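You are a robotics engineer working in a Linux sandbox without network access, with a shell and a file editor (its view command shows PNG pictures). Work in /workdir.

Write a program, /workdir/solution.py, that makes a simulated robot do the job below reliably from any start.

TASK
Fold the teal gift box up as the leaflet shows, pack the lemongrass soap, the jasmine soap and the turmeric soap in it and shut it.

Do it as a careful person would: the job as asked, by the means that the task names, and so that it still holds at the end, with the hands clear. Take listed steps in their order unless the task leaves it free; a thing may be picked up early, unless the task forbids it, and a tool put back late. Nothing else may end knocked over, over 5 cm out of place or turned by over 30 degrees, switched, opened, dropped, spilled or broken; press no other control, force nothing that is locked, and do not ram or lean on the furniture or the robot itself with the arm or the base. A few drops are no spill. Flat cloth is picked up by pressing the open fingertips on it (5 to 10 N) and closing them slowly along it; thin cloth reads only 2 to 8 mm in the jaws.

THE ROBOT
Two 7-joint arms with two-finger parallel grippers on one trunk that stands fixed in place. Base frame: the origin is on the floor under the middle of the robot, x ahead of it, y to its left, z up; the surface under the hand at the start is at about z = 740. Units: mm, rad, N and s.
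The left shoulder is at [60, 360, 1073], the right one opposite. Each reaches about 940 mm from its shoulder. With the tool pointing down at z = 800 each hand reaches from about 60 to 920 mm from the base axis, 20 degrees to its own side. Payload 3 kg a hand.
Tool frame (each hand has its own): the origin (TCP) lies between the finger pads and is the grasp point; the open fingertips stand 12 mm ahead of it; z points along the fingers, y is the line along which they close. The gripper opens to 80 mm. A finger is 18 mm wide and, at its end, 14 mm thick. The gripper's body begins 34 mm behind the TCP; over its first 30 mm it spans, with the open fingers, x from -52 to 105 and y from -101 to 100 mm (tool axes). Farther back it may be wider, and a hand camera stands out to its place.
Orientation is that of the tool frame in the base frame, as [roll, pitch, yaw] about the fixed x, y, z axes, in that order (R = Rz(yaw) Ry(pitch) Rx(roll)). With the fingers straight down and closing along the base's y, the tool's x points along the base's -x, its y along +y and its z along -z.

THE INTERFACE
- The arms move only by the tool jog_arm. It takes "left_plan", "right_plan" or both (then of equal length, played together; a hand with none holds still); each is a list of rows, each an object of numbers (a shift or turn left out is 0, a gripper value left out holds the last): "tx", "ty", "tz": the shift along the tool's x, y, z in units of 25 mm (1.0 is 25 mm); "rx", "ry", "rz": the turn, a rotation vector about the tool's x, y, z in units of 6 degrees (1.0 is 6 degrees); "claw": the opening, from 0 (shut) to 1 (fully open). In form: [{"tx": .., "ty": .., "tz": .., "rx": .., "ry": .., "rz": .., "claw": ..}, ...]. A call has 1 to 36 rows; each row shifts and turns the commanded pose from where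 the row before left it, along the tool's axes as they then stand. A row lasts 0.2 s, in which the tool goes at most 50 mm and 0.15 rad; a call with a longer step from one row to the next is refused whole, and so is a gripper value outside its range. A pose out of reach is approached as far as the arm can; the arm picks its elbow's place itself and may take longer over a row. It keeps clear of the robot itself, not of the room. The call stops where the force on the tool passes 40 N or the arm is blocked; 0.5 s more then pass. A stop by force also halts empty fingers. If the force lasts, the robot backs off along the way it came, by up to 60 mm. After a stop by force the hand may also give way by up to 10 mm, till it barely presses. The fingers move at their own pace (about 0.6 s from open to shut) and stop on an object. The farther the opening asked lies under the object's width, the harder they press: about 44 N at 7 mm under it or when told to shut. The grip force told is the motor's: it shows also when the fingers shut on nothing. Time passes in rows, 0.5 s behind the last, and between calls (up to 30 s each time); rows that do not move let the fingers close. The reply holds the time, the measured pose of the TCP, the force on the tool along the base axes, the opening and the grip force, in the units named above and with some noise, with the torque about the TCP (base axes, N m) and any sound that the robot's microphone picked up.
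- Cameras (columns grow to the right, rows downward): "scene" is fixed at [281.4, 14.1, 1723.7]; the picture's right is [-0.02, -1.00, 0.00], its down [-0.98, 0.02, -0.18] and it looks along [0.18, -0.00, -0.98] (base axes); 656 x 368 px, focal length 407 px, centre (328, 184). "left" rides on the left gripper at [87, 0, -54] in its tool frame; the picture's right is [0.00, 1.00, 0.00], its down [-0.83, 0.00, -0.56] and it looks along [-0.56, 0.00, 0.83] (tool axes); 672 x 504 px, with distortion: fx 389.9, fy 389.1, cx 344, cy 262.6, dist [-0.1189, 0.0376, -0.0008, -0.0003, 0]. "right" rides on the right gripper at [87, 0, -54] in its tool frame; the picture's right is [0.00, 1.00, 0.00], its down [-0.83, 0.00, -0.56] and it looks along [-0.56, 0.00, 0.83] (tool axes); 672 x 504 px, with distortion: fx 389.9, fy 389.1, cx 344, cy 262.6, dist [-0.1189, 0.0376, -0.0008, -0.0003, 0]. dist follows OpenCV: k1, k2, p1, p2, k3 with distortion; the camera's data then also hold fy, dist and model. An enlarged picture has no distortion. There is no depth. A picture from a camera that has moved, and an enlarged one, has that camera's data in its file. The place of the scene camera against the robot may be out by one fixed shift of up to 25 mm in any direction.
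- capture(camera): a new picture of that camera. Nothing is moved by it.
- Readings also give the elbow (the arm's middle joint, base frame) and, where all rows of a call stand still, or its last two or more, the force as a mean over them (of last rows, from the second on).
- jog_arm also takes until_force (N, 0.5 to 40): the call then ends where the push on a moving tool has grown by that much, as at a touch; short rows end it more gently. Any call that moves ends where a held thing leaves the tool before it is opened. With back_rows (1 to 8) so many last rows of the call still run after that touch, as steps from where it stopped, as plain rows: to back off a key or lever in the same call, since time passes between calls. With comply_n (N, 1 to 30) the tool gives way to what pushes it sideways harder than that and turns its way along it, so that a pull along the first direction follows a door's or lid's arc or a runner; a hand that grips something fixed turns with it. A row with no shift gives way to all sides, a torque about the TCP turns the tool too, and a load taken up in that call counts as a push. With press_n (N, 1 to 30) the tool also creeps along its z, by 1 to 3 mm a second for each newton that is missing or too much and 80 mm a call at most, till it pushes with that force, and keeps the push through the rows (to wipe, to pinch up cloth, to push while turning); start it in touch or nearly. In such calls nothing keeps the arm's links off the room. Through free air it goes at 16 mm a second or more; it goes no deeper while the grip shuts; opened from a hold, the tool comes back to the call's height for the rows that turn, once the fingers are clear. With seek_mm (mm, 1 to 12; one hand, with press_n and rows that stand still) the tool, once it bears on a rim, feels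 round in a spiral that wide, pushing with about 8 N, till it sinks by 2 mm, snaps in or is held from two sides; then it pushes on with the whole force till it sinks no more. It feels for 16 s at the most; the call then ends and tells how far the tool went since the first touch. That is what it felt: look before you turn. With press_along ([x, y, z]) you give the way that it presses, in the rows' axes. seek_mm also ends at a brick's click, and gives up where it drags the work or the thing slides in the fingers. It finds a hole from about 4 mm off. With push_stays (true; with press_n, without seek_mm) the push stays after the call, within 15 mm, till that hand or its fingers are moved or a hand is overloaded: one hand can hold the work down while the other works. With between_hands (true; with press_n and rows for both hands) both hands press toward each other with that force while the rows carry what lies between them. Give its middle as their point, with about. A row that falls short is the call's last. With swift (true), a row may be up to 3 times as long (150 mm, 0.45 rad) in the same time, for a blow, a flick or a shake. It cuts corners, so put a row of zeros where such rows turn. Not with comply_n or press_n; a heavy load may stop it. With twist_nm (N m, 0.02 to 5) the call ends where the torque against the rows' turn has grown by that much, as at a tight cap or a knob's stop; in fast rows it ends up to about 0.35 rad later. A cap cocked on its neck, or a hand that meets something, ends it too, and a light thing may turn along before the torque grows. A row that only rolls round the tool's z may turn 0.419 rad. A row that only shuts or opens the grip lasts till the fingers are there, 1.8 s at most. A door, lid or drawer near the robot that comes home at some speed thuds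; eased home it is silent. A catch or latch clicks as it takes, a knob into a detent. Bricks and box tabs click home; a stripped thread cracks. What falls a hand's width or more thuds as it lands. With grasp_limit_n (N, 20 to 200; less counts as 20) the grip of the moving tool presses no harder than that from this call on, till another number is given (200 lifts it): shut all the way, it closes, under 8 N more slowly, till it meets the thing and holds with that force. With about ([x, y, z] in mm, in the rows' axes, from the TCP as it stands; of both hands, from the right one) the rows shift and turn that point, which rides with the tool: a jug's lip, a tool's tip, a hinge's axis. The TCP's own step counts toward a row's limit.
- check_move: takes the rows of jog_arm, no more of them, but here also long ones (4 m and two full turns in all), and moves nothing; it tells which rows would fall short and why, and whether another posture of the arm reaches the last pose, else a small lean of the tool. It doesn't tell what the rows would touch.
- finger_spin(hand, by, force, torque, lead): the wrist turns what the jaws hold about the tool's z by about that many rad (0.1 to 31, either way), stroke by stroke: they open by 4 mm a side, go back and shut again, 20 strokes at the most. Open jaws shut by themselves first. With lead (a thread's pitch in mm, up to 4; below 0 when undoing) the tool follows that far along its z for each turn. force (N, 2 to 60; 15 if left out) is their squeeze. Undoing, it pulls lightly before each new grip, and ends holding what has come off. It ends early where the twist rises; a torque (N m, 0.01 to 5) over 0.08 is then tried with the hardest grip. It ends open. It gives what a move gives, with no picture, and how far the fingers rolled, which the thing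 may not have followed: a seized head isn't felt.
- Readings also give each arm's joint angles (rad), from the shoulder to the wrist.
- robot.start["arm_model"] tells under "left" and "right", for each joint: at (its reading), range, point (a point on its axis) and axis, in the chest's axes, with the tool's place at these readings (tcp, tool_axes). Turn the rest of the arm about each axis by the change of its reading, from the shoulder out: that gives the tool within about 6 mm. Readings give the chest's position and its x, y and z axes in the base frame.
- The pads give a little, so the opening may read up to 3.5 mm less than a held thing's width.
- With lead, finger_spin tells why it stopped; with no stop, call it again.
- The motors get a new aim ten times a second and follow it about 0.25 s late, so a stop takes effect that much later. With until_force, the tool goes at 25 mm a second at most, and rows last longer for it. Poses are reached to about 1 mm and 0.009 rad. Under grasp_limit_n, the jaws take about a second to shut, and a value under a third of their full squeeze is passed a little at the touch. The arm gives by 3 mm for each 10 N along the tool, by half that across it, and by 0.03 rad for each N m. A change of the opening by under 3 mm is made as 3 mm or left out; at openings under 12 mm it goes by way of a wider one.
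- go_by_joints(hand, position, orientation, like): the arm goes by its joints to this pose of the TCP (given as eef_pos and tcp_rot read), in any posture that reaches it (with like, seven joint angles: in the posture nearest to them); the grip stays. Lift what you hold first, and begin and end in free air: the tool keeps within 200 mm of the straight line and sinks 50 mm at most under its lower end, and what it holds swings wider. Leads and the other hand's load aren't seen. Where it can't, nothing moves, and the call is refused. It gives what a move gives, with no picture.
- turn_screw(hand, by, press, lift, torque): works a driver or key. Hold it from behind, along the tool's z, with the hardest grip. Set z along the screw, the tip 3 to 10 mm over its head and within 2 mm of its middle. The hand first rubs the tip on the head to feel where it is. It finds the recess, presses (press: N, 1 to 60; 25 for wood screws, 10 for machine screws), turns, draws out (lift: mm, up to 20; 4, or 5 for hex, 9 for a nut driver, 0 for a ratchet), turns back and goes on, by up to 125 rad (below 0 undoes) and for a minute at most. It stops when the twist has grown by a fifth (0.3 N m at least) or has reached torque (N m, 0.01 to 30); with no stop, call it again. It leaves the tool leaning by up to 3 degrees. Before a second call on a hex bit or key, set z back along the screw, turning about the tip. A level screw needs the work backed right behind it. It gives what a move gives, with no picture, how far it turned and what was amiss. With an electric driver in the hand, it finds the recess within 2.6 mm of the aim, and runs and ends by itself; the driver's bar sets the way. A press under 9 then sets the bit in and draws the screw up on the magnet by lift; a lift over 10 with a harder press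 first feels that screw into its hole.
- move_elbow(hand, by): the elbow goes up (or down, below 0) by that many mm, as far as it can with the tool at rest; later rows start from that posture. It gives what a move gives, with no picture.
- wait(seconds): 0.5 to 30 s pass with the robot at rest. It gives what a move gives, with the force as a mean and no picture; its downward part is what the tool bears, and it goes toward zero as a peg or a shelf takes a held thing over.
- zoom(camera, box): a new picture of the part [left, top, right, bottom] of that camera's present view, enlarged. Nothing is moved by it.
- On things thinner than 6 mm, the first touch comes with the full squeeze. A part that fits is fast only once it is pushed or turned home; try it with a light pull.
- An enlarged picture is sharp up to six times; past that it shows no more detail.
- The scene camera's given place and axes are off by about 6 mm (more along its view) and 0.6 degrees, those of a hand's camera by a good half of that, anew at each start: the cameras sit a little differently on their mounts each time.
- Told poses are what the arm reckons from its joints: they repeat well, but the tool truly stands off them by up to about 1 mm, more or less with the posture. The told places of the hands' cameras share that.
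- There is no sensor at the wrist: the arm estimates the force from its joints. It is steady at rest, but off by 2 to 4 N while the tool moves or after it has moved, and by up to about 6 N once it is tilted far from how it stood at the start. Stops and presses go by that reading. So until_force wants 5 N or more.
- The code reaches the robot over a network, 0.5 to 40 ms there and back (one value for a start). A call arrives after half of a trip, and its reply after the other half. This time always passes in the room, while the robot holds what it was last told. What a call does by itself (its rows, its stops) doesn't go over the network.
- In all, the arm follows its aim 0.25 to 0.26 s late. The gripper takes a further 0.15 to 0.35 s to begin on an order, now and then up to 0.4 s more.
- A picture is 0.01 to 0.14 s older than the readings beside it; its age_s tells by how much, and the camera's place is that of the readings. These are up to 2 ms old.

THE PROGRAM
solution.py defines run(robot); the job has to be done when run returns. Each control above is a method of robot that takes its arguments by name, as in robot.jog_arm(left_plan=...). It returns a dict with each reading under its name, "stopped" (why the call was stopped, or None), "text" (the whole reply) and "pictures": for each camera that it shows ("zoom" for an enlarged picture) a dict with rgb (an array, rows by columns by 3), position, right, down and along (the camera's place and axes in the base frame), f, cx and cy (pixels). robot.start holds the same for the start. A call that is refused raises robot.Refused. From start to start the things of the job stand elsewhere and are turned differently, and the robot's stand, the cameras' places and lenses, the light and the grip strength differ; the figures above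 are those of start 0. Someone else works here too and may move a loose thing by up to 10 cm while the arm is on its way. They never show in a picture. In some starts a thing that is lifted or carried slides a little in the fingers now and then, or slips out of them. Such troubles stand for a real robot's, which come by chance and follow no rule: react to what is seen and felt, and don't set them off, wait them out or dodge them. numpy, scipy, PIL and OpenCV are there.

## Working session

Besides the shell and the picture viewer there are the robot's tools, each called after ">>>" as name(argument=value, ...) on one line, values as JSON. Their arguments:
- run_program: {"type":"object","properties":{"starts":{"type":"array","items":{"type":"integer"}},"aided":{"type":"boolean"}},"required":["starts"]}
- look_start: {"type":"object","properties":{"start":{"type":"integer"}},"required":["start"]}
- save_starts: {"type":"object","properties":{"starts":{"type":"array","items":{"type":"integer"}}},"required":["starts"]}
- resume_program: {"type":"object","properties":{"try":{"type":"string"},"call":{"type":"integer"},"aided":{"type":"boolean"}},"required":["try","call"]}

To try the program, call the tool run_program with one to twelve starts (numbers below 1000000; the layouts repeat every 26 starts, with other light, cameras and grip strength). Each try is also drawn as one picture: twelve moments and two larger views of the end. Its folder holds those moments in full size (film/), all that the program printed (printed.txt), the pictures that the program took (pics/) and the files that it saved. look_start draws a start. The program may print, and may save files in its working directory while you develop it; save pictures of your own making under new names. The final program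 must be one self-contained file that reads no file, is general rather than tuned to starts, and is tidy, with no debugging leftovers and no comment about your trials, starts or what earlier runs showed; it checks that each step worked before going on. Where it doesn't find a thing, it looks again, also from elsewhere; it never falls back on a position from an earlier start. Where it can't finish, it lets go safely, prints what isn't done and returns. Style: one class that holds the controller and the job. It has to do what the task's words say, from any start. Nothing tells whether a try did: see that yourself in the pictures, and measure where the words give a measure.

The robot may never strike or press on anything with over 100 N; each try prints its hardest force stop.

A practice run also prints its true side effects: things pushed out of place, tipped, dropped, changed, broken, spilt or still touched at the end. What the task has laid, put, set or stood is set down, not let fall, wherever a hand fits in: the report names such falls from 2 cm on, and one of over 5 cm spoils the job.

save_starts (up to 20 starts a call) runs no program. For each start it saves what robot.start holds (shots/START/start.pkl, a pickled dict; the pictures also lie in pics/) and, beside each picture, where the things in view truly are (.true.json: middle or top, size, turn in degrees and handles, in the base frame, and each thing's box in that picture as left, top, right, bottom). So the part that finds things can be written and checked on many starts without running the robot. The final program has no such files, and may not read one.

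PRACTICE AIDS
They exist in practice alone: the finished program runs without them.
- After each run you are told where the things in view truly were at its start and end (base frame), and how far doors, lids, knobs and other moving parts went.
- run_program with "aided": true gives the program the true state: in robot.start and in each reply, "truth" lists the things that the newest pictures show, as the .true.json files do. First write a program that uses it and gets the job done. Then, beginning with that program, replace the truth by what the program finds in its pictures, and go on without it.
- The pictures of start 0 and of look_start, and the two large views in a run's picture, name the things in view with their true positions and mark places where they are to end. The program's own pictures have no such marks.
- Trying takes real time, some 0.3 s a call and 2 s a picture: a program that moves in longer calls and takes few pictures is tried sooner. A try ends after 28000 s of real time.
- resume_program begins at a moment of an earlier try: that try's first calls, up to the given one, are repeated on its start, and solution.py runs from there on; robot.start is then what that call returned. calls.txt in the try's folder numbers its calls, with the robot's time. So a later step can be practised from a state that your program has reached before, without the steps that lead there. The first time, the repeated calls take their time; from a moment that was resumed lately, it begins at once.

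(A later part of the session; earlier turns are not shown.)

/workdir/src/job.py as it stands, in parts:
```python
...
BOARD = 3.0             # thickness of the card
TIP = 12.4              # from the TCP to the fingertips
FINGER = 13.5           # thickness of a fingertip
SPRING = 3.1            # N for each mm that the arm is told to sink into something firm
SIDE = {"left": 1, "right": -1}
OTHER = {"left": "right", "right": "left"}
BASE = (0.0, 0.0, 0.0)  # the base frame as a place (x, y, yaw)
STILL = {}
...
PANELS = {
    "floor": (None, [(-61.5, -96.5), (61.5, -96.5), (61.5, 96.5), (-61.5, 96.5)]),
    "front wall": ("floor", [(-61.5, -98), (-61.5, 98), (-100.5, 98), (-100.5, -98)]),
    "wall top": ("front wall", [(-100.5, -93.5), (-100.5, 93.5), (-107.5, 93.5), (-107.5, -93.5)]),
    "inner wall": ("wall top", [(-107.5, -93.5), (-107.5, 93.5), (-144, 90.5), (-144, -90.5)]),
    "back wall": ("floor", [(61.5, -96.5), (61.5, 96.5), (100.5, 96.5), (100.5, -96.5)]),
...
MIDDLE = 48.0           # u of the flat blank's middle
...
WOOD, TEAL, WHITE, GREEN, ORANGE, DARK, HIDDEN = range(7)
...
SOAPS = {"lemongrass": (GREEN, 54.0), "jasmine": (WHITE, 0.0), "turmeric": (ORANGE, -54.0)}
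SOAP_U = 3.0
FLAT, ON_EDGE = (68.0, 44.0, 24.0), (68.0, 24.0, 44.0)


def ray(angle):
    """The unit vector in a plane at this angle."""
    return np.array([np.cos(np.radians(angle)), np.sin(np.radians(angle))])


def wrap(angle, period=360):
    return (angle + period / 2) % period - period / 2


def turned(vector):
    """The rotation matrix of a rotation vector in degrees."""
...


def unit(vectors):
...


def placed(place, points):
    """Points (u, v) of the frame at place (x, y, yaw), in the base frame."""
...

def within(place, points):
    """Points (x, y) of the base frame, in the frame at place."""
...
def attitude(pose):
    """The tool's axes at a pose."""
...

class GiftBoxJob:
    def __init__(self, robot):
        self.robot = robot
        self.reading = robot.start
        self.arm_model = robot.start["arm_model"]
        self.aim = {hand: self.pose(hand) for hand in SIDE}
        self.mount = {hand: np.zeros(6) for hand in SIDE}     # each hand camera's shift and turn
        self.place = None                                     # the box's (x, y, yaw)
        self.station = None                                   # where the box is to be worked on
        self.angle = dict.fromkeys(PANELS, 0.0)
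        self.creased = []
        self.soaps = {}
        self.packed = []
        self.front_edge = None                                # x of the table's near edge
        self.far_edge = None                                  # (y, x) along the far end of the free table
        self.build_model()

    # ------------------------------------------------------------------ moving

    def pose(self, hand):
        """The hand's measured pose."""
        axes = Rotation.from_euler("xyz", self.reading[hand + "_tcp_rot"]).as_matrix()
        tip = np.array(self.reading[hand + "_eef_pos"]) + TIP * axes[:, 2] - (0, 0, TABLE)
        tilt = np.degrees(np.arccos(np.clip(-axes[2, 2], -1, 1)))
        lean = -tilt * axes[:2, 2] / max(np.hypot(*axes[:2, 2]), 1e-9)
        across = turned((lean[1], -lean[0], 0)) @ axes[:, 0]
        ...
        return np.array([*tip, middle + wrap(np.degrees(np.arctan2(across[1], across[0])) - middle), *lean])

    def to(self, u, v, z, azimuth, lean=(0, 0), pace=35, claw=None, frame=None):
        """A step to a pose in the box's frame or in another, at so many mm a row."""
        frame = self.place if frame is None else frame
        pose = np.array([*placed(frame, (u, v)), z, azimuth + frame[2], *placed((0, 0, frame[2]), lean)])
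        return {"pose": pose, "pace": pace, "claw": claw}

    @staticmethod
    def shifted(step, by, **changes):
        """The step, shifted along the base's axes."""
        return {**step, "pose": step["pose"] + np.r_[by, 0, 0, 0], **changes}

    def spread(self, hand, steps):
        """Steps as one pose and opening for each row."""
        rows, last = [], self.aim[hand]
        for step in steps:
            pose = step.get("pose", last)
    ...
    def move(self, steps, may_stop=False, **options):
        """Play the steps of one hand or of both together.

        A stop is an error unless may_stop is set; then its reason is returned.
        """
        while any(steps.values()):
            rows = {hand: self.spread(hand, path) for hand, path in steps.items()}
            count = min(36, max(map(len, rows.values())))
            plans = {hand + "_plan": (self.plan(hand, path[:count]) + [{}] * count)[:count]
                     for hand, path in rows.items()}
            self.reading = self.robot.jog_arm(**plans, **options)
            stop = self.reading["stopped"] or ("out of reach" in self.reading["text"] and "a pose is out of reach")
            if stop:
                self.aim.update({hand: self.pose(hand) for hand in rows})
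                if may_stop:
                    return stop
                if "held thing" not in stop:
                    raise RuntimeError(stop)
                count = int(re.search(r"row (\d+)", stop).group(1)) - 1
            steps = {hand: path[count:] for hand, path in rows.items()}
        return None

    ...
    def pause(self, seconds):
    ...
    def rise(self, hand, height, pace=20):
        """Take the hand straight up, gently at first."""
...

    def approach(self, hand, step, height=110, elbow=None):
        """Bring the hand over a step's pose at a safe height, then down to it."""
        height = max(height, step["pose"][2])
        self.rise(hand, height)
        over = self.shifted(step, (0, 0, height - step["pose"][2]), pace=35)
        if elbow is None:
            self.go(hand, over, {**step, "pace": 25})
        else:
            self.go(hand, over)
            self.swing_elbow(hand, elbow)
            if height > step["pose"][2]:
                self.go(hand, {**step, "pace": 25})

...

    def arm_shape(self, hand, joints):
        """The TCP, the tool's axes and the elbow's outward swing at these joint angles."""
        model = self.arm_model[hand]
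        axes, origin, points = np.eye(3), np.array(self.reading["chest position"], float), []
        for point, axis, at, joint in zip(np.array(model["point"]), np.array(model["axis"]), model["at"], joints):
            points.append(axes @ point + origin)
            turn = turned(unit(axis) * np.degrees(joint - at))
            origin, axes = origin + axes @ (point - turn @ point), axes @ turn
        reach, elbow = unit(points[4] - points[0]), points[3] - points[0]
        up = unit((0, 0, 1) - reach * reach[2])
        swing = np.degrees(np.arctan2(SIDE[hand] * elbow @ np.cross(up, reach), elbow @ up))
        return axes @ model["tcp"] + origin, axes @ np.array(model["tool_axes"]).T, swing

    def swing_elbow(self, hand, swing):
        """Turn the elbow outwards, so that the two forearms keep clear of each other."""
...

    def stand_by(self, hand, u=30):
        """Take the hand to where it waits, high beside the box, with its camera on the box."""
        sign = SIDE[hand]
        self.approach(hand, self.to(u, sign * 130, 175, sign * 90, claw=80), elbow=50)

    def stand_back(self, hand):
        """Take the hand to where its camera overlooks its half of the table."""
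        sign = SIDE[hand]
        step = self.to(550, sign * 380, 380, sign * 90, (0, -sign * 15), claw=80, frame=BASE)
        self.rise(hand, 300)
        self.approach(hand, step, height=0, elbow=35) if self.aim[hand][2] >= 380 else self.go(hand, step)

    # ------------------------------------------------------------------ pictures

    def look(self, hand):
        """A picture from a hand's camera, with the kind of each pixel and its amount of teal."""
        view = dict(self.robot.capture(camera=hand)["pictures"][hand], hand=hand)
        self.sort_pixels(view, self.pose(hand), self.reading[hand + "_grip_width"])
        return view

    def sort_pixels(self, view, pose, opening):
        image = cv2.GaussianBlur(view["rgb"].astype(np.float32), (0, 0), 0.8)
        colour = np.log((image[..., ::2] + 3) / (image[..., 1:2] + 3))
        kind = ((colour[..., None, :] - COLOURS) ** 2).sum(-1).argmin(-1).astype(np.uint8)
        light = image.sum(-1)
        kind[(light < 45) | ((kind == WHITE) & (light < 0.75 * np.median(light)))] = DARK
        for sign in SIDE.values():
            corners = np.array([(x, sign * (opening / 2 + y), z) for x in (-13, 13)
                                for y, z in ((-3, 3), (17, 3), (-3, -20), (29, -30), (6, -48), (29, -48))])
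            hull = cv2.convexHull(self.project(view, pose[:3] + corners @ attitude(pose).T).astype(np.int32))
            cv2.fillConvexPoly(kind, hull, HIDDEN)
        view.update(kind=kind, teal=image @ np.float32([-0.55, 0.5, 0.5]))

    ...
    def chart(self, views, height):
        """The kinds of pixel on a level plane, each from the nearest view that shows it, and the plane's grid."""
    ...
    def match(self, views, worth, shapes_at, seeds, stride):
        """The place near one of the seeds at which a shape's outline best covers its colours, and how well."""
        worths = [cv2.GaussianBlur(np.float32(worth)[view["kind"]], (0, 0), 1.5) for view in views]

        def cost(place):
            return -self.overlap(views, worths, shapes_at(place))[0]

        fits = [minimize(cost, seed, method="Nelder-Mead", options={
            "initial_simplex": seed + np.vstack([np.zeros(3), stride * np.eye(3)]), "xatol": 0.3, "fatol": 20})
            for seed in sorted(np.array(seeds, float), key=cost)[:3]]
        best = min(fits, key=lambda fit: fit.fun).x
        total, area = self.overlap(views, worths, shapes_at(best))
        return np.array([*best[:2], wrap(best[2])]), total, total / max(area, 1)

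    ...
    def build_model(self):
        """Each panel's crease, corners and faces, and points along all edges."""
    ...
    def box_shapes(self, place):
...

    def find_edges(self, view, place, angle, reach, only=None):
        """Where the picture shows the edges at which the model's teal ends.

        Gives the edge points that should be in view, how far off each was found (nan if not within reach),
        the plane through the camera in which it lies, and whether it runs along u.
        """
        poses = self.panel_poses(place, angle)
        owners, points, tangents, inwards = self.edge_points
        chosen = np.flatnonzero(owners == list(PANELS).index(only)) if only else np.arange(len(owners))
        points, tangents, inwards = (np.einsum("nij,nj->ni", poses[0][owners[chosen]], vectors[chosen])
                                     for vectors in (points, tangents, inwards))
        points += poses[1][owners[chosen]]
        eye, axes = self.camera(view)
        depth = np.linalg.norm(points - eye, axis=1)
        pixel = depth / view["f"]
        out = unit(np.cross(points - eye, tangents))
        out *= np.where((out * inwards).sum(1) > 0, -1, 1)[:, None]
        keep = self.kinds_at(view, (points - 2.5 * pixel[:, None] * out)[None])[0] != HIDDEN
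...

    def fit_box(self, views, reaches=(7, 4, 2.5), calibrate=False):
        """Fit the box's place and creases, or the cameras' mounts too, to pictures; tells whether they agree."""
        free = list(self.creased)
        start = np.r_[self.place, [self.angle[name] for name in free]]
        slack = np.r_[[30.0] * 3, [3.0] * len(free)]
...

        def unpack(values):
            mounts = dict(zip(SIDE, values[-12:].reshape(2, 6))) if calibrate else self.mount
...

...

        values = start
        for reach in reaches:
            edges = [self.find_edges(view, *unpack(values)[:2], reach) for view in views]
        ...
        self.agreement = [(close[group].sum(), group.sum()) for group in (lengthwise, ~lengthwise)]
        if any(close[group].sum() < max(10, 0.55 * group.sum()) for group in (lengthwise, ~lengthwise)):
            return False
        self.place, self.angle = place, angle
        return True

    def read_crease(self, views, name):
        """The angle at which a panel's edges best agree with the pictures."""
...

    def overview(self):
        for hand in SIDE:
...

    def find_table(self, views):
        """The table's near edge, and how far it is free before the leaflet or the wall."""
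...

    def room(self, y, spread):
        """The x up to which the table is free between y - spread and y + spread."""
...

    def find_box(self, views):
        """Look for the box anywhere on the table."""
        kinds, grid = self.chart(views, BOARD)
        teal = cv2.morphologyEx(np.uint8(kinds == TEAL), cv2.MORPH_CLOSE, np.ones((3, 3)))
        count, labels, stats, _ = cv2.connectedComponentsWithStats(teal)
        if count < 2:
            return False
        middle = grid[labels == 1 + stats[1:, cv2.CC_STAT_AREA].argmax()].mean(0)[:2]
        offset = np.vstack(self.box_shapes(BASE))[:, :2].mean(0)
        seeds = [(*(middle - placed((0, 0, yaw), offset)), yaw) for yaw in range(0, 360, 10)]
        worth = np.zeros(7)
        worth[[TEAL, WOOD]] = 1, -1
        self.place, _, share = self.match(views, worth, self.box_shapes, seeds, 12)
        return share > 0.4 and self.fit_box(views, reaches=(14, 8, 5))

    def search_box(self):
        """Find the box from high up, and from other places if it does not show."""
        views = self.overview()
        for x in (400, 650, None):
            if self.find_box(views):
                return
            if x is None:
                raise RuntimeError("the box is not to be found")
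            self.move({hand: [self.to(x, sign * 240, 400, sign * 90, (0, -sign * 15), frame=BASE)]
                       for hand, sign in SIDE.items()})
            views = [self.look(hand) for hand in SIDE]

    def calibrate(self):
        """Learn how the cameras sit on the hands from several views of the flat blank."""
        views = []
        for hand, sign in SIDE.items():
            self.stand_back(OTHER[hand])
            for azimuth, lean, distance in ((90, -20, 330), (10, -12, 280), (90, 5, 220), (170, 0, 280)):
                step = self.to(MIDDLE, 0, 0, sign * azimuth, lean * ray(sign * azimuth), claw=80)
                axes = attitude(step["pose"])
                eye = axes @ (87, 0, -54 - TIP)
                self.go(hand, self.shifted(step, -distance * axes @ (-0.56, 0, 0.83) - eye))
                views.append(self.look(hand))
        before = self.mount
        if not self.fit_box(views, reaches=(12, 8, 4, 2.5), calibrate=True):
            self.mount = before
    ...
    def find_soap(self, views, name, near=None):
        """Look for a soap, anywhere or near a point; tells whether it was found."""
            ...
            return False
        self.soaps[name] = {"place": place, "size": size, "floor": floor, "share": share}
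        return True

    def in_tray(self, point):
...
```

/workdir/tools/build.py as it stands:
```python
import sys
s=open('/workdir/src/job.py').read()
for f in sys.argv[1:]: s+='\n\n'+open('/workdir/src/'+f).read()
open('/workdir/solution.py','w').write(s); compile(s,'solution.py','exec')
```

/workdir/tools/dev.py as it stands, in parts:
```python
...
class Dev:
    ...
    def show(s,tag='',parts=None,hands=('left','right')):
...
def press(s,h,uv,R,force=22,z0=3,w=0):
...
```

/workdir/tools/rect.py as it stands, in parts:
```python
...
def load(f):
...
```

```bash
cd /workdir; grep -l "WT89\|WT90\|WT88" runs/0[34]*/printed.txt | head -3; for r in $(grep -l "WT89\|WT90" runs/0[34]*/printed.txt | head -1); do f=$(dirname $r); sed -n '/^def run/,$p' $f/solution.py | cut -c1-330; cut -c1-220 $r | tail -22; done; for r in 049 050 051; do echo == $r; sed -n '/^def run/,$p' runs/${r}_start12/solution.py | cut -c1-300; done; ./py - <<'E'
import pickle,numpy as np
for k in range(0,26,2):
    s=pickle.load(open(f'/workdir/shots/{k}/start.pkl','rb')); print(k,np.round(s['left_eef_pos']),np.round(s['right_eef_pos']),np.round(s['chest position']),end=' | ')
E
```

```text
runs/046_start12/printed.txt
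def run(robot):
    d=Dev(robot); d.ang.update(FW=89,BW=48); d.refix(); K=('BW','LID','FL','RW','LW'); h='right'
    d.pack('left','lemongrass',54); d.pack('left','jasmine',0); d.pack('right','turmeric',-54); d.refix(); d.show('end')
    sh=lambda t:d.show(t,hands=(h,),parts=K)
    R=ori(-90); V=-10; pt=lambda u,z,st=8:P((u+13.5,V,z),R,st)
    def on(phi,s=95):
        b=np.interp(phi,(48,90,110),(48,78,90)); l=phi-b
        if phi<=90: c=lidpt(b,l); return pt(c[0]+1.5*cd(phi),c[1]-(113-s))
        return pt(*lidpt(b,l,s))
    d.travel(h,(100,-200,160),R,claw=0); d.posture(h,(100,-200,160),R,55); w=on(40); d.travel(h,w[0],R,z=160,claw=0)
    for a,b in ((46,70),(75,100),(104,120),(124,140),(144,160)):
        d.mv(h,[on(p) for p in np.linspace(a,b,4)]); sh('phi %d'%b)
    for l in (74,78,81,84,87,90,92):
        d.mv(h,[pt(*lidpt(90,l,92)),{}]); sh('l %d'%l)
    d.snap(half=120)
    d.mv(h,[pt(*lidpt(90,80,92),2),{}]); sh('up'); d.mv(h,[pt(-20,90,8),{}]); sh('up'); d.travel(h,(0,-200,160),R,z=160); d.wait(10); sh('end'); d.snap(half=120)
   w 67.6 21.1 [0.0, 0.9, 2.2]
    soap [ 0.9 52.7 15. ] -90.3991978433311
   w 67.6 20.8 [-0.7, 0.7, 4.7]
    soap [ 1.6  0.7 15. ] -90.3991978433311
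   w 67.6 20.9 [0.7, 1.4, 0.2]
    soap [  3.  -52.4  15. ] -90.3991978433311
16 572s end: L[1.3 228.4 99.5] F[-0.9 0.7 1.2] w72 s57 R[1.0 -230.0 100.4] F[-1.0 0.2 -0.3] w72 s11 box[-0.4 -0.1 1.0] y0 t0 LS88 LW94 LBE85 LFE90 RS88 RW90 RBE85 WT80 IW99 FW89 BW47 FL95?
   ik [-1.26  0.95  1.52  2.34 -1.12  1.13 -0.8 ] 0.0
20 582s phi 70: R[133.0 -10.7 124.6] F[0.2 0.1 -0.3] w0 s51 box[-0.4 -0.1 1.0] y0 t0 LW94 RW90 BW66 LID3 FL96
21 584s phi 100: R[64.5 -10.4 134.0] F[0.2 -0.0 0.4] w0 s50 box[-0.4 -0.1 1.0] y0 t0 LW94 RW90 BW90 LID7 FL95
22 587s phi 120: R[29.3 -10.2 124.1] F[0.8 -0.0 1.6] w0 s49 box[-8.7 -0.6 1.0] y-1 t0 LW94 RW90 BW91 LID24 FL95
23 589s phi 140: R[3.3 -10.3 102.9] F[0.3 2.5 2.4] w0 s49 box[-8.7 -0.6 1.0] y-1 t0 LW94 RW90 BW91 LID45 FL95
24 590s phi 160: R[-13.7 -10.2 74.3] F[0.9 0.9 1.5] w0 s48 box[-8.7 -0.6 1.0] y-1 t0 LW94 RW90 BW91 LID67 FL95
25 592s l 74: R[-13.2 -9.8 67.1] F[-1.0 -0.1 2.5] w0 s48 box[-8.7 -0.6 1.0] y-1 t0 LW94 RW90 BW91 LID72 FL95
26 592s l 78: R[-14.0 -9.9 63.5] F[1.1 1.7 9.5] w0 s48 box[-8.7 -0.6 1.0] y-1 t0 LW94 RW90 BW90 LID74 FL95
27 593s l 81: R[-14.0 -10.2 62.5] F[3.1 0.6 17.7] w0 s47 box[-8.7 -0.6 1.0] y-1 t0 LW94 RW90 BW90 LID74 FL94
28 594s l 84: R[-13.5 -10.1 61.0] F[5.0 -4.2 28.1] w0 s48 box[-8.7 -0.6 1.0] y-1 t0 LW94 RW90 BW89 LID76 FL92
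   STOP stopped in row 2 (right hand): the force on the tool passed its limit at 43 N (the readings are from after the stop); the commanded pose is now the measured one
29 595s stop: L[1.5 228.5 99.7] F[0.1 -0.2 1.9] w72 s57 R[-12.4 -9.9 62.4] F[1.5 0.2 8.6] w0 s48 box[-8.7 -0.6 1.0] y-1 t0 LS88? LW94 LBE90? LFE90 RS89 RW90 RBE89 WT90 IW89 FW89 BW88 LID77 FL92
stop
== 049
def run(robot):
    d=Dev(robot); d.ang.update(FW=89,BW=47); d.refix(); h='right'
    d.pack('left','lemongrass',54); d.pack('left','jasmine',0); d.pack('right','turmeric',-54); d.refix(); d.show('end')
    pt,sh=d.shut()
    u,z=lidpt(90,70,58)
    d.mv(h,[pt(u,z,w=66,claw=66),{},{}]); sh('66')
    d.mv(h,[pt(u,z,w=55,claw=55),{},{}]); sh('55')
    for l in (73,76,79,82):
        z=lidpt(90,l,58)[1]; d.mv(h,[pt(u-1,z,2,w=55),{}]); sh('l %d'%l)
    d.mv(h,[pt(u,z,w=64,claw=64),{},{}]); sh('64')
    for z in (47,45,43.5,42,40):
        d.mv(h,[pt(u,z,1,w=64),{}]); sh('z %d'%z)
    d.wait(5); sh('w')
    d.mv(h,[pt(u,48,1,w=64),pt(u,90,8,w=64),{}]); sh('up')
    d.travel(h,(0,-200,160),ori(-90),z=160); sh('away'); d.wait(20); sh('end'); d.snap(half=120)
== 050
def run(robot):
    d=Dev(robot); d.ang.update(FW=89,BW=47); d.refix(); h='right'
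    pt,sh=d.shut()
    u,z=lidpt(90,70,58)
    d.mv(h,[pt(u,z,w=66,claw=66),{},{}]); sh('66')
    d.mv(h,[pt(u,z,w=55,claw=55),{},{}]); sh('55')
    for l in (73,76,79,82):
        z=lidpt(90,l,58)[1]; d.mv(h,[pt(u-1,z,2,w=55),{}]); sh('l %d'%l)
    d.mv(h,[pt(u,z,w=64,claw=64),{},{}]); sh('64')
    for z in (47,45,43.5,42,40):
        d.mv(h,[pt(u,z,1,w=64),{}]); sh('z %d'%z)
    d.wait(5); sh('w')
    d.mv(h,[pt(u,48,1,w=64),pt(u,90,8,w=64),{}]); sh('up')
    d.travel(h,(0,-200,160),ori(-90),z=160); sh('away'); d.wait(20); sh('end'); d.snap(half=120)
== 051
def run(robot):
    d=Dev(robot); d.ang.update(FW=89,BW=47); d.refix(); h='right'
    pt,sh=d.shut()
    u,z=lidpt(90,70,58)
    d.mv(h,[pt(u,z,w=66,claw=66),{},{}]); sh('66')
    d.mv(h,[pt(u,z,w=55,claw=55),{},{}]); sh('55')
    for l in (73,76,79,82):
        z=lidpt(90,l,58)[1]; d.mv(h,[pt(u-1,z,2,w=55),{}]); sh('l %d'%l)
    d.mv(h,[pt(u,z,w=64,claw=64),{},{}]); sh('64')
    for z in (47,45,43.5,42,40):
        d.mv(h,[pt(u,z,1,w=64),{}]); sh('z %d'%z)
    d.wait(5); sh('w')
    d.mv(h,[pt(u,48,1,w=64),pt(u,90,8,w=64),{}]); sh('up')
    d.travel(h,(0,-200,160),ori(-90),z=160); sh('away'); d.wait(20); sh('end'); d.snap(half=120)
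0 [ 543.  409. 1024.] [ 408.  -48. 1056.] [   0.    0. 1073.] | 2 [ 407.   55. 1066.] [ 434. -351. 1024.] [  -0.   -0. 1073.] | 4 [504. 257. 990.] [ 624. -211. 1068.] [   0.    0. 1073.] | 6 [ 436.  337. 1048.] [483. -44. 993.] [  -0.   -0. 1073.] | 8 [ 494.  219. 1079.] [ 598. -289. 1030.] [  -0.   -0. 1073.] | 10 [ 536.    9. 1033.] [ 439. -333. 1001.] [   0.   -0. 1073.] | 12 [ 568.  325. 1006.] [ 553. -153. 1045.] [  -0.   -0. 1073.] | 14 [556. 272. 983.] [ 574. -128. 1018.] [  -0.   -0. 1073.] | 16 [ 527.  317. 1001.] [ 614. -215. 1046.] [  -0.    0. 1073.] | 18 [ 507.  256. 1034.] [ 598. -299. 1001.] [  -0.    0. 1073.] | 20 [ 572.  250. 1076.] [ 536. -203. 1076.] [   0.    0. 1073.] | 22 [500. 166. 976.] [ 477. -203.  984.] [   0.    0. 1073.] | 24 [ 614.  249. 1049.] [ 621. -310. 1007.] [   0.    0. 1073.] | 
```

```bash
cd /workdir; cp src/job.py src/job_v0.py; ./py - <<'E'
s=open('/workdir/src/job.py').read()
def rep(a,b,n=1):
    global s
    assert s.count(a)==n,(a,s.count(a)); s=s.replace(a,b)
def cut(a,b,new):
    global s
    i=s.index(a); j=s.index(b,i) if b else len(s); s=s[:i]+new+s[j:]

rep('''FLAT, ON_EDGE = (68.0, 44.0, 24.0), (68.0, 24.0, 44.0)
''','''FLAT, ON_EDGE = (68.0, 44.0, 24.0), (68.0, 24.0, 44.0)

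# Card springs back, so a crease is bent beyond its angle.  For each kind of panel: the angle
# that it should keep, how much less will do, and how far it is bent at first and at most.
CREASES = {"side": (86, 4, 156, 170), "ear": (86, 7, 146, 162), "wing": (95, 7, 165, 174),
           "flap": (54, 12, 112, 140), "wall": (47, 12, 92, 92)}
KEPT = 0.66             # the share of any further bending that a crease keeps

# The hand's outermost points: along its azimuth, across it, and over the fingertips.
HAND = np.array([(x, sign * y, z) for x, y, z in ((107, 15, 60), (19, 101, 46), (-19, 101, 46), (-53, 17, 55), (0, 54, 0))
                 for sign in (1, -1)])
''')
cut('class GiftBoxJob:','    # ------------------------------------------------------------------ moving','''def on_lid(wall, lid, along, out=BOARD / 2):
    """The (u, z) of a point on the lid's outside, at these angles of the back wall and the lid."""
    return (61.5, BOARD / 2) + 39 * ray(wall) + along * ray(wall + lid) + out * ray(wall + lid - 90)


class GiftBoxJob:
    def __init__(self, robot):
        self.robot = robot
        self.troubles = (RuntimeError, robot.Refused)
        self.reading = robot.start
        self.arm_model = robot.start["arm_model"]
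        self.aim = {hand: self.pose(hand) for hand in SIDE}
        self.mount = {hand: np.zeros(6) for hand in SIDE}     # each hand camera's shift and turn
        self.calibrated = False
        self.front_edge = None                                # x of the table's near edge
        self.far_edge = None                                  # (y, x) along the far end of the free table
        self.place = np.zeros(3)                              # the box's (x, y, yaw)
        self.angle = dict.fromkeys(PANELS, 0.0)
        self.creased = []                                     # the panels whose angles are followed
        self.bend = {kind: crease[2] for kind, crease in CREASES.items()}
        self.clicks = 0
        self.locked = False
        self.soaps = {}
        self.packed = []
        self.load = None                                      # the hand that holds a soap, and where it took it
        self.build_model()

''')
rep('''            stop = self.reading["stopped"] or (''','''            self.clicks += "".join(re.findall(r"heard:.*", self.reading["text"])).count("click")
            stop = self.reading["stopped"] or (''')
cut('    def approach(','    def arm_shape(','''    def approach(self, hand, step, height=110):
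        """Bring the hand over a step's pose at a safe height, then down to it."""
        climb = max(height - step["pose"][2], 0)
        self.rise(hand, step["pose"][2] + climb)
        self.go(hand, self.shifted(step, (0, 0, climb), pace=35))
        if np.linalg.norm((self.aim[hand] - self.pose(hand))[:3]) > 3:
            self.pause(0.5)
            self.aim[hand] = self.pose(hand)
        self.go(hand, self.shifted(step, (0, 0, min(climb, 40)), pace=25), {**step, "pace": 10})

    def land(self, hand, step, force):
        """Set the fingertips slowly on a surface, which they touch at the step's pose, and press."""
        for _ in range(3):
            path = [self.shifted(step, (0, 0, z), pace=pace)
                    for z, pace in ((7, 10), (3, 2), (-1.2, 0.6), (-max(force / SPRING, 1.2), 1.5))]
            stop = self.go(hand, *path, STILL, STILL, may_stop=True)
            if self.pose(hand)[2] > step["pose"][2] + 8:
                break
            if not stop:
                return self.pose(hand)[2]
        raise RuntimeError(f"the {hand} hand finds no footing")

''')
cut('    def stand_by(','    # ------------------------------------------------------------------ pictures','''    def stand_by(self, out=130):
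        """Take both hands to where they wait, high beside the box, with their cameras on it."""
        frame = (*self.place[:2], 0)
        for hand in sorted(SIDE, key=lambda hand: -self.aim[hand][2]):
            self.approach(hand, self.to(30, SIDE[hand] * out, 180, SIDE[hand] * 90, claw=80, frame=frame))
            self.swing_elbow(hand, 50)

    def stand_back(self, x, ys):
        """Take the hands high up to these ys, where their cameras overlook the table."""
        for hand in ys:
            self.rise(hand, 300, pace=35)
        self.move({hand: [self.to(x, y, 400, SIDE[hand] * 90, (0, -SIDE[hand] * 15), claw=80, frame=BASE)]
                   for hand, y in ys.items()})

    def let_go(self):
        """Put back a soap that is still held, open the fingers and lift both hands clear."""
        for hand in SIDE:
            self.aim[hand] = self.pose(hand)
        if self.load and self.holds(self.load[0]):
            hand, origin = self.load
            self.rise(hand, 61)
            self.go(hand, self.shifted(origin, (0, 0, 61 - origin["pose"][2]), pace=20), may_stop=True)
            self.lower(hand, origin)
        self.load = None
        for hand in SIDE:
            here = {"pose": self.aim[hand], "claw": min(80, self.reading[hand + "_grip_width"] + 8)}
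            climb = max(0, 180 - here["pose"][2])
            self.go(hand, here, self.shifted(here, (0, 0, min(climb, 30)), pace=5),
                    self.shifted(here, (0, 0, climb), pace=15), may_stop=True)

''')
rep('''        light = image.sum(-1)
        kind[(light < 45) | ((kind == WHITE) & (light < 0.75 * np.median(light)))] = DARK
''','''        # The lamp's gloss pales a colour but leaves the difference of red and blue.
        light, warmth = image.sum(-1), image[..., 0] - image[..., 2]
        warmth /= np.median(np.r_[warmth[kind == WOOD], 75])
        kind[(kind == WHITE) & (warmth > 0.55)] = WOOD
        kind[(kind == WOOD) & (warmth > 1.5)] = ORANGE
        kind[(light < 45) | ((kind == WHITE) & (light < 0.75 * np.median(light)))] = DARK
''')
rep('key=cost)[:3]]','key=cost)[:4]]')
rep('''        chosen = np.flatnonzero(owners == list(PANELS).index(only)) if only else np.arange(len(owners))
''','''        family = [only]
        for name, (parent, _) in PANELS.items():
            family += [name] * (parent in family)
        chosen = np.flatnonzero(np.isin(list(PANELS), family)[owners])
''')
rep('reach, only=None):','reach, only="floor"):')
cut('    def fit_box(','        def unpack(','''    def fit_box(self, views, reaches=(7, 4, 2.5)):
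        """Fit the box's place and creases to pictures, at first the cameras' mounts too; tells whether they agree."""
        free = list(self.creased)
        values = start = np.r_[self.place, [self.angle[name] for name in free]]
        slack = np.r_[[30.0] * 3, [3.0] * len(free)]
        calibrate, before = not self.calibrated, self.mount
        if calibrate:
            values, start = np.r_[start, self.mount["left"], self.mount["right"]], np.r_[start, np.zeros(12)]
            slack = np.r_[slack, ([3.5] * 3 + [0.35] * 3) * 2]
            reaches = (14, 9, *reaches)

''')
rep('''        values = start
        for reach''','''        for reach''')
rep('''for group in (lengthwise, ~lengthwise)):
            return False
''','''for group in (lengthwise, ~lengthwise)):
            self.mount = before
            return False
''')
rep('''        self.place, self.angle = place, angle
''','''        self.place, self.angle = np.array([*place[:2], wrap(place[2])]), angle
''')
cut('    def overview(','    def find_table(','''    def overview(self, x=550, outs=(380, 200)):
        views = []
        for out in outs:
            self.stand_back(x, {hand: sign * out for hand, sign in SIDE.items()})
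            views += [self.look(hand) for hand in SIDE]
        return views

''')
cut('    def find_box(','    @staticmethod\n    def soap_shape','''    def find_box(self, views):
        """Look for the box anywhere on the table."""
        kinds, grid = self.chart(views, BOARD)
        teal = np.uint8((kinds == TEAL) & (grid[..., 0] < self.far_edge[1]))
        count, labels, stats, _ = cv2.connectedComponentsWithStats(cv2.morphologyEx(teal, cv2.MORPH_CLOSE, np.ones((3, 3))))
        if count < 2:
            return False
        middle = grid[labels == 1 + stats[1:, cv2.CC_STAT_AREA].argmax()].mean(0)[:2]
        corners = np.vstack(self.box_shapes(BASE))[:, :2]
        offset = (corners.min(0) + corners.max(0)) / 2
        seeds = [(*(middle - placed((0, 0, yaw), offset)), yaw) for yaw in range(0, 360, 15)]
        worth = np.zeros(7)
        worth[[TEAL, WOOD]] = 1, -1
        place, _, share = self.match(views, worth, self.box_shapes, seeds, 12)
        if share < 0.4:
            return False
        self.place = place
        return self.fit_box(views, reaches=(12, 7, 4))

    def measure(self, views, creases=()):
        """Find the box where it was or else anywhere, and read these creases; tells whether it was found."""
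        place, angle = self.place, dict(self.angle)
        for find in (self.fit_box, self.find_box):
            found = find(views)
            for name in creases:
                self.read_crease(views, name)
            if self.fit_box(views) if creases else found:
                return True
            self.place, self.angle = place, dict(angle)
        return False

    def confirm(self):
        """Make sure, just before touching it, that the box is still where it was."""
        if not self.fit_box([self.look(hand) for hand in SIDE]):
            raise RuntimeError("the box has moved")

    def survey(self, creases=()):
        """Find the box and the loose soaps from high up, and from other places if one does not show."""
        for x in (550, 430, 660):
            views = self.overview(x)
            if self.far_edge is None:
                self.find_table(views)
            if not (self.measure(views, creases) if self.calibrated else self.find_box(views)):
                missing = "the box"
                continue
            self.find_table(views)
            missing = " and ".join(f"the {name} soap" for name in self.loose() if not self.find_soap(views, name))
            if not missing:
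                return
        raise RuntimeError(f"{missing} cannot be found")

    def calibrate(self):
        """Learn how the cameras sit on the hands from several views of the flat blank."""
        for _ in range(3):
            self.survey()
            views, frame = [], (*placed(self.place, (MIDDLE, 0)), 0)
            for hand, sign in SIDE.items():
                self.stand_back(500, {OTHER[hand]: -sign * max(380, 330 - sign * frame[1])})
                for azimuth, lean, distance in ((90, -20, 330), (10, -12, 280), (90, 5, 230), (170, 0, 280)):
                    step = self.to(0, 0, 0, sign * azimuth, lean * ray(sign * azimuth), claw=80, frame=frame)
                    eye = np.array([87, 0, -54 - TIP]) + distance * np.array([-0.56, 0, 0.83])
                    self.go(hand, self.shifted(step, -attitude(step["pose"]) @ eye))
                    views.append(self.look(hand))
            if self.fit_box(views):
                self.calibrated = True
                return
        raise RuntimeError("the pictures of the blank do not agree")

''')
rep('''        self.soaps[name] = {"place": place, "size": size, "floor": floor, "share": share}
''','''        self.soaps[name] = {"place": place, "size": size, "floor": floor}
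''')
s+='''
    def loose(self):
        return [name for name in SOAPS if name not in self.packed]

    def cluttered(self, views):
        """Whether a soap lies where the hands work."""
        kinds, grid = self.chart(views, 18)
        soap = cv2.blur(np.float32(np.isin(kinds, (WHITE, GREEN, ORANGE))), (9, 9)) > 0.75
        u, v = np.abs(within(self.place, grid[soap, :2])).T
        x = grid[soap, 0]
        return bool(((v < 170) & ((u > 70) | (v > 105)) & (x > self.front_edge + 30) & (x < self.room(0, 200) - 20)).any())

    # ------------------------------------------------------------------ moving soaps

    def holds(self, hand):
        return self.reading[hand + "_grip_width"] > 15 and self.reading[hand + "_grasp_force"] > 5

    def choose_grip(self, hand, place, spans):
        """The azimuth at which to take a soap across one of these spans, clear of the leaflet."""
        def merit(grip):
            points = placed((*place[:2], grip[0]), HAND[:, :2])
            clearance = min(self.room(y, 12) + 0.4 * z - x for (x, y), z in zip(points, HAND[:, 2]))
            return min(clearance, 25) - 5 * spans.index(grip[1]) - 0.02 * abs(grip[0] - SIDE[hand] * 90)

        grips = [(place[2] + turn, span) for span in spans for turn in range(90 * (span == FLAT[0]) - 360, 361, 180)]
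        return max((grip for grip in grips if abs(grip[0] - SIDE[hand] * 90) < 105), key=merit)

    def grasp(self, name, spans, height):
        """Take a soap across one of these spans, with the fingertips so high over its base; gives the hand."""
        for _ in range(4):
            before = self.soaps[name]["place"]
            hand = "left" if before[1] > 0 else "right"
            azimuth, span = self.choose_grip(hand, before, spans)
            self.approach(hand, self.to(*before[:2], 100, azimuth, claw=80, frame=BASE), height=130)
            if not self.find_soap([self.look(hand)], name, before[:2]):
                raise RuntimeError(f"the {name} soap is gone")
            place = self.soaps[name]["place"]
            turn = wrap(place[2] - before[2], 180)
            if np.linalg.norm((place - before)[:2]) < 12 and abs(turn) < 12:
                break
        else:
            raise RuntimeError(f"the {name} soap does not lie still")
        opening = 75 if self.in_tray(place[:2]) else 80
        step = self.to(*place[:2], self.soaps[name]["floor"] + height, azimuth + turn, pace=5, claw=opening, frame=BASE)
        self.go(hand, self.shifted(step, (0, 0, 38 - height), pace=15))
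        self.go(hand, step, until_force=10)
        self.go(hand, {"claw": 0}, STILL, STILL, grasp_limit_n=30)
        if abs(self.reading[hand + "_grip_width"] - span) > 6:
            raise RuntimeError(f"the {name} soap is not in the fingers")
        self.load = hand, {**step, "claw": None}
        return hand

    def carry(self, hand, *steps):
        if self.go(hand, *steps, may_stop=True) or not self.holds(hand):
            raise RuntimeError("a soap has slipped or met something")

    def lower(self, hand, step):
        """Lower a soap to a step's pose, or till it bears on something; gives the height that is left."""
        self.go(hand, self.shifted(step, (0, 0, 5), pace=5), self.shifted(step, (0, 0, -0.7), pace=1), STILL,
                until_force=10, may_stop=True)
        return self.pose(hand)[2] - step["pose"][2]

    def put(self, hand, step, opening):
        """Set the soap that the hand holds down at a step's pose."""
        if self.lower(hand, step) > 8:
            raise RuntimeError("a soap does not go down to its place")
        self.go(hand, {"claw": opening}, STILL, grasp_limit_n=200)
        self.load = None
        self.rise(hand, 50, pace=6)
        self.rise(hand, 130)

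    def park(self, name):
        """Move a soap to the nearest spot where it is in nobody's way."""
        hand = self.grasp(name, (FLAT[1], FLAT[0]), 6)
        (x, y, z, azimuth), sign = self.aim[hand][:4], SIDE[hand]
        others = [self.soaps[other]["place"][:2] for other in self.loose() if other != name]
        last = self.room(0, 620) - 165
        spots = sorted(((u, sign * v) for u in np.arange(last, max(self.front_edge + 70, 290), -20) for v in range(280, 561, 20)),
                       key=lambda spot: np.hypot(spot[0] - x, spot[1] - y))
        spot = next((spot for spot in spots if all(np.linalg.norm(other - spot) > 120 for other in others)
                     and not self.in_the_way(spot, margin=20)), None)
        if spot is None:
            raise RuntimeError(f"there is no room for the {name} soap")

        def at(x, y, lift, pace=25):
            return self.to(x, y, z + lift, azimuth, pace=pace, frame=BASE)

        self.carry(hand, at(x, y, 32, 10), at(min(x, spot[0]), y, 32), at(*spot, 32))
        self.put(hand, at(*spot, 6 - z), 80)
        self.soaps[name]["place"][:2] = spot

    # ------------------------------------------------------------------ moving the box

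    def station(self):
        """The x at which the box is worked on: all on the table, with room for the hands before the leaflet."""
        if self.locked:
            return max(self.front_edge + 80, min(480, self.room(0, 110) - 353))
        return min(self.room(0, 110) - 275, max(480, self.front_edge + 182))

    def next_place(self, place, stride, swing):
        """Where to slide the box next on its way to the station, or None if it is there.

        A box that is far off is first drawn back from the leaflet, then centred, then turned.
        """
        if abs(place[0] - self.station()) < 9 and abs(place[1]) < 20 and abs(place[2]) < 4:
            return None
        here = np.array([*placed(place, (MIDDLE, 0)), place[2]])
        goal = np.array([self.station() + MIDDLE, 0, 0])
        if abs(here[1]) > 60 or abs(here[2]) > 10:
            goal[0] = min(goal[0], self.room(0, 240) - 240)
            if here[0] > goal[0] + 20:
                goal[1:] = here[1:]
            elif abs(here[1]) > 40:
                goal[2] = here[2]
        way = goal - here
        goal = here + way / max(1, np.hypot(*way[:2]) / stride, abs(way[2]) / swing)
        return np.array([*placed(goal, (-MIDDLE, 0)), goal[2]])

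    def in_the_way(self, point, margin=0):
        """Whether a soap here would be near the leaflet, under the working hands or on the box's way."""
        if abs(point[1]) < 220 + margin or point[0] > self.room(point[1], 110) - 140 - margin:
            return True
        outline = cv2.convexHull(np.float32(np.vstack(self.box_shapes(BASE))[:, :2]))
        place = self.next_place(self.place, 15, 5)
        while place is not None:
            if cv2.pointPolygonTest(outline, within(place, point).tolist(), True) > -55 - margin:
                return True
            place = self.next_place(place, 15, 5)
        return False

    def slide_box(self, goal):
        """Slide the box to a place: by its front wall once that is locked, till then by pressing on it."""
        u = -57.5 if self.locked else 0 if self.creased else MIDDLE
        hand = "left" if placed(self.place, (u, 0))[1] > 0 else "right"
        azimuth = SIDE[hand] * 90 - (0 if self.locked else (self.place[2] + goal[2]) / 2)
        opening = 26 if self.locked else 70 if self.creased else 80
        self.approach(hand, self.to(u, 0, 90, azimuth, claw=opening), height=170)
        self.confirm()
        if self.locked:
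            self.go(hand, self.to(u, 0, 55, azimuth), self.to(u, 0, 28, azimuth, pace=6), {"claw": 0}, STILL)
        else:
            self.land(hand, self.to(u, 0, BOARD, azimuth), 11)
        self.go(hand, self.to(u, 0, self.aim[hand][2], azimuth, pace=8, frame=goal), STILL, {"claw": opening})
        self.rise(hand, 90)
        self.place = goal

    def arrange(self):
        """Clear the soaps out of the way and bring the box to its station."""
        for _ in range(16):
            for name in self.loose():
                if self.in_the_way(self.soaps[name]["place"][:2]):
                    self.park(name)
            goal = self.next_place(self.place, 130, 60)
            if goal is None:
                return
            self.slide_box(goal)
            views = self.overview(outs=(200,))
            if not self.measure(views):
                self.survey()
        raise RuntimeError("the box does not follow the hand")

    def settle(self, creases=(), upset=False):
        """See to it that the box is at its station with room round it, and read these creases."""
        for _ in range(6):
            try:
                if upset:
                    self.survey(creases)
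                    self.arrange()
                self.stand_by()
                views = [self.look(hand) for hand in SIDE]
                if self.measure(views, creases) and not self.cluttered(views) and not self.strayed():
                    return views
            except self.troubles as trouble:
                print("While arranging things:", trouble)
                self.let_go()
            upset = True
        raise RuntimeError("the box cannot be brought to where it is worked on")

    def strayed(self):
        return abs(self.place[0] - self.station()) > 16 or abs(self.place[1]) > 35 or abs(self.place[2]) > 8

    # ------------------------------------------------------------------ folding

    def hold(self, hand, u, v, opening, force=22):
        """Pin the box down with the fingertips of one hand."""
        def step(z):
            return self.to(u, v, z, SIDE[hand] * 90, (0, SIDE[hand] * 8), claw=opening)

        self.approach(hand, step(75))
        self.confirm()
        self.land(hand, step(BOARD + 1.1), force)

    def lift_edge(self, hand, step, width, angles, sag=0.0):
        """Press a finger's back against the edge of a flat panel and turn the panel up by friction.

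        step(out, z) puts the finger's back so far out from the crease.  Gives the table's height and
        how much farther out than expected the edge was felt.
        """
        self.approach(hand, {**step(width + 6, 10), "claw": 0}, height=75)
        table = self.land(hand, step(width + 6, 0), 0)
        self.go(hand, step(width - 3.5, table - 1.5, 2), STILL)
        give = (self.aim[hand] - self.pose(hand))[:3]
        inward = give @ unit((step(1, 0)["pose"] - step(0, 0)["pose"])[:3])
        shift = -3.5 - inward
        path = []
        for angle in angles:
            (cos, sin), radius, preload = ray(angle), width - sag * angle, 1 - angle / 120
            path.append(step(shift + radius * cos + 1.5 * sin + inward * preload,
                             table + radius * sin + 1.5 * (1 - cos) + give[2] * preload - angle / 15))
        self.go(hand, *path, STILL)
        return table, shift

    def fold_up(self, hand, name, hinge, azimuth, grab, seconds):
        """Turn a panel up at a point of its crease, get a finger behind it and bend it over, grab mm from the crease."""
        outward = -self.faces[name][0][0, :2]
        width = ((self.corners[name][:, :2] - hinge) @ outward).max()
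        final, shift = self.bend[name.split()[-1]], 0

        def step(out, z, pace=6):
            return self.to(*(hinge + outward * (out + shift + FINGER)), z, azimuth, pace=pace)

        def behind(angle):
            cos, sin = ray(angle)
            if angle <= 90:
                return step(width * cos + 1.5 * sin - 2.5 * cos ** 2,
                            max(table + 1.5, 1.5 * (1 - cos) + width * (sin - 1) + grab))
            return step(grab * cos + 1.5 * sin, 1.5 * (1 - cos) + grab * sin)

        if self.angle[name] < 10:
            table, shift = self.lift_edge(hand, step, width, range(4, 41, 4))
            self.go(hand, step(width + 5, self.pose(hand)[2] - 4), step(width + 5, table + 1.5), STILL)
        else:
            self.approach(hand, {**step(width + 6, 10), "claw": 0}, height=75)
            table = self.land(hand, step(width + 6, 0), 0)
        self.go(hand, *map(behind, np.arange(15, final, 6)), behind(final), STILL, STILL)
        self.pause(seconds)
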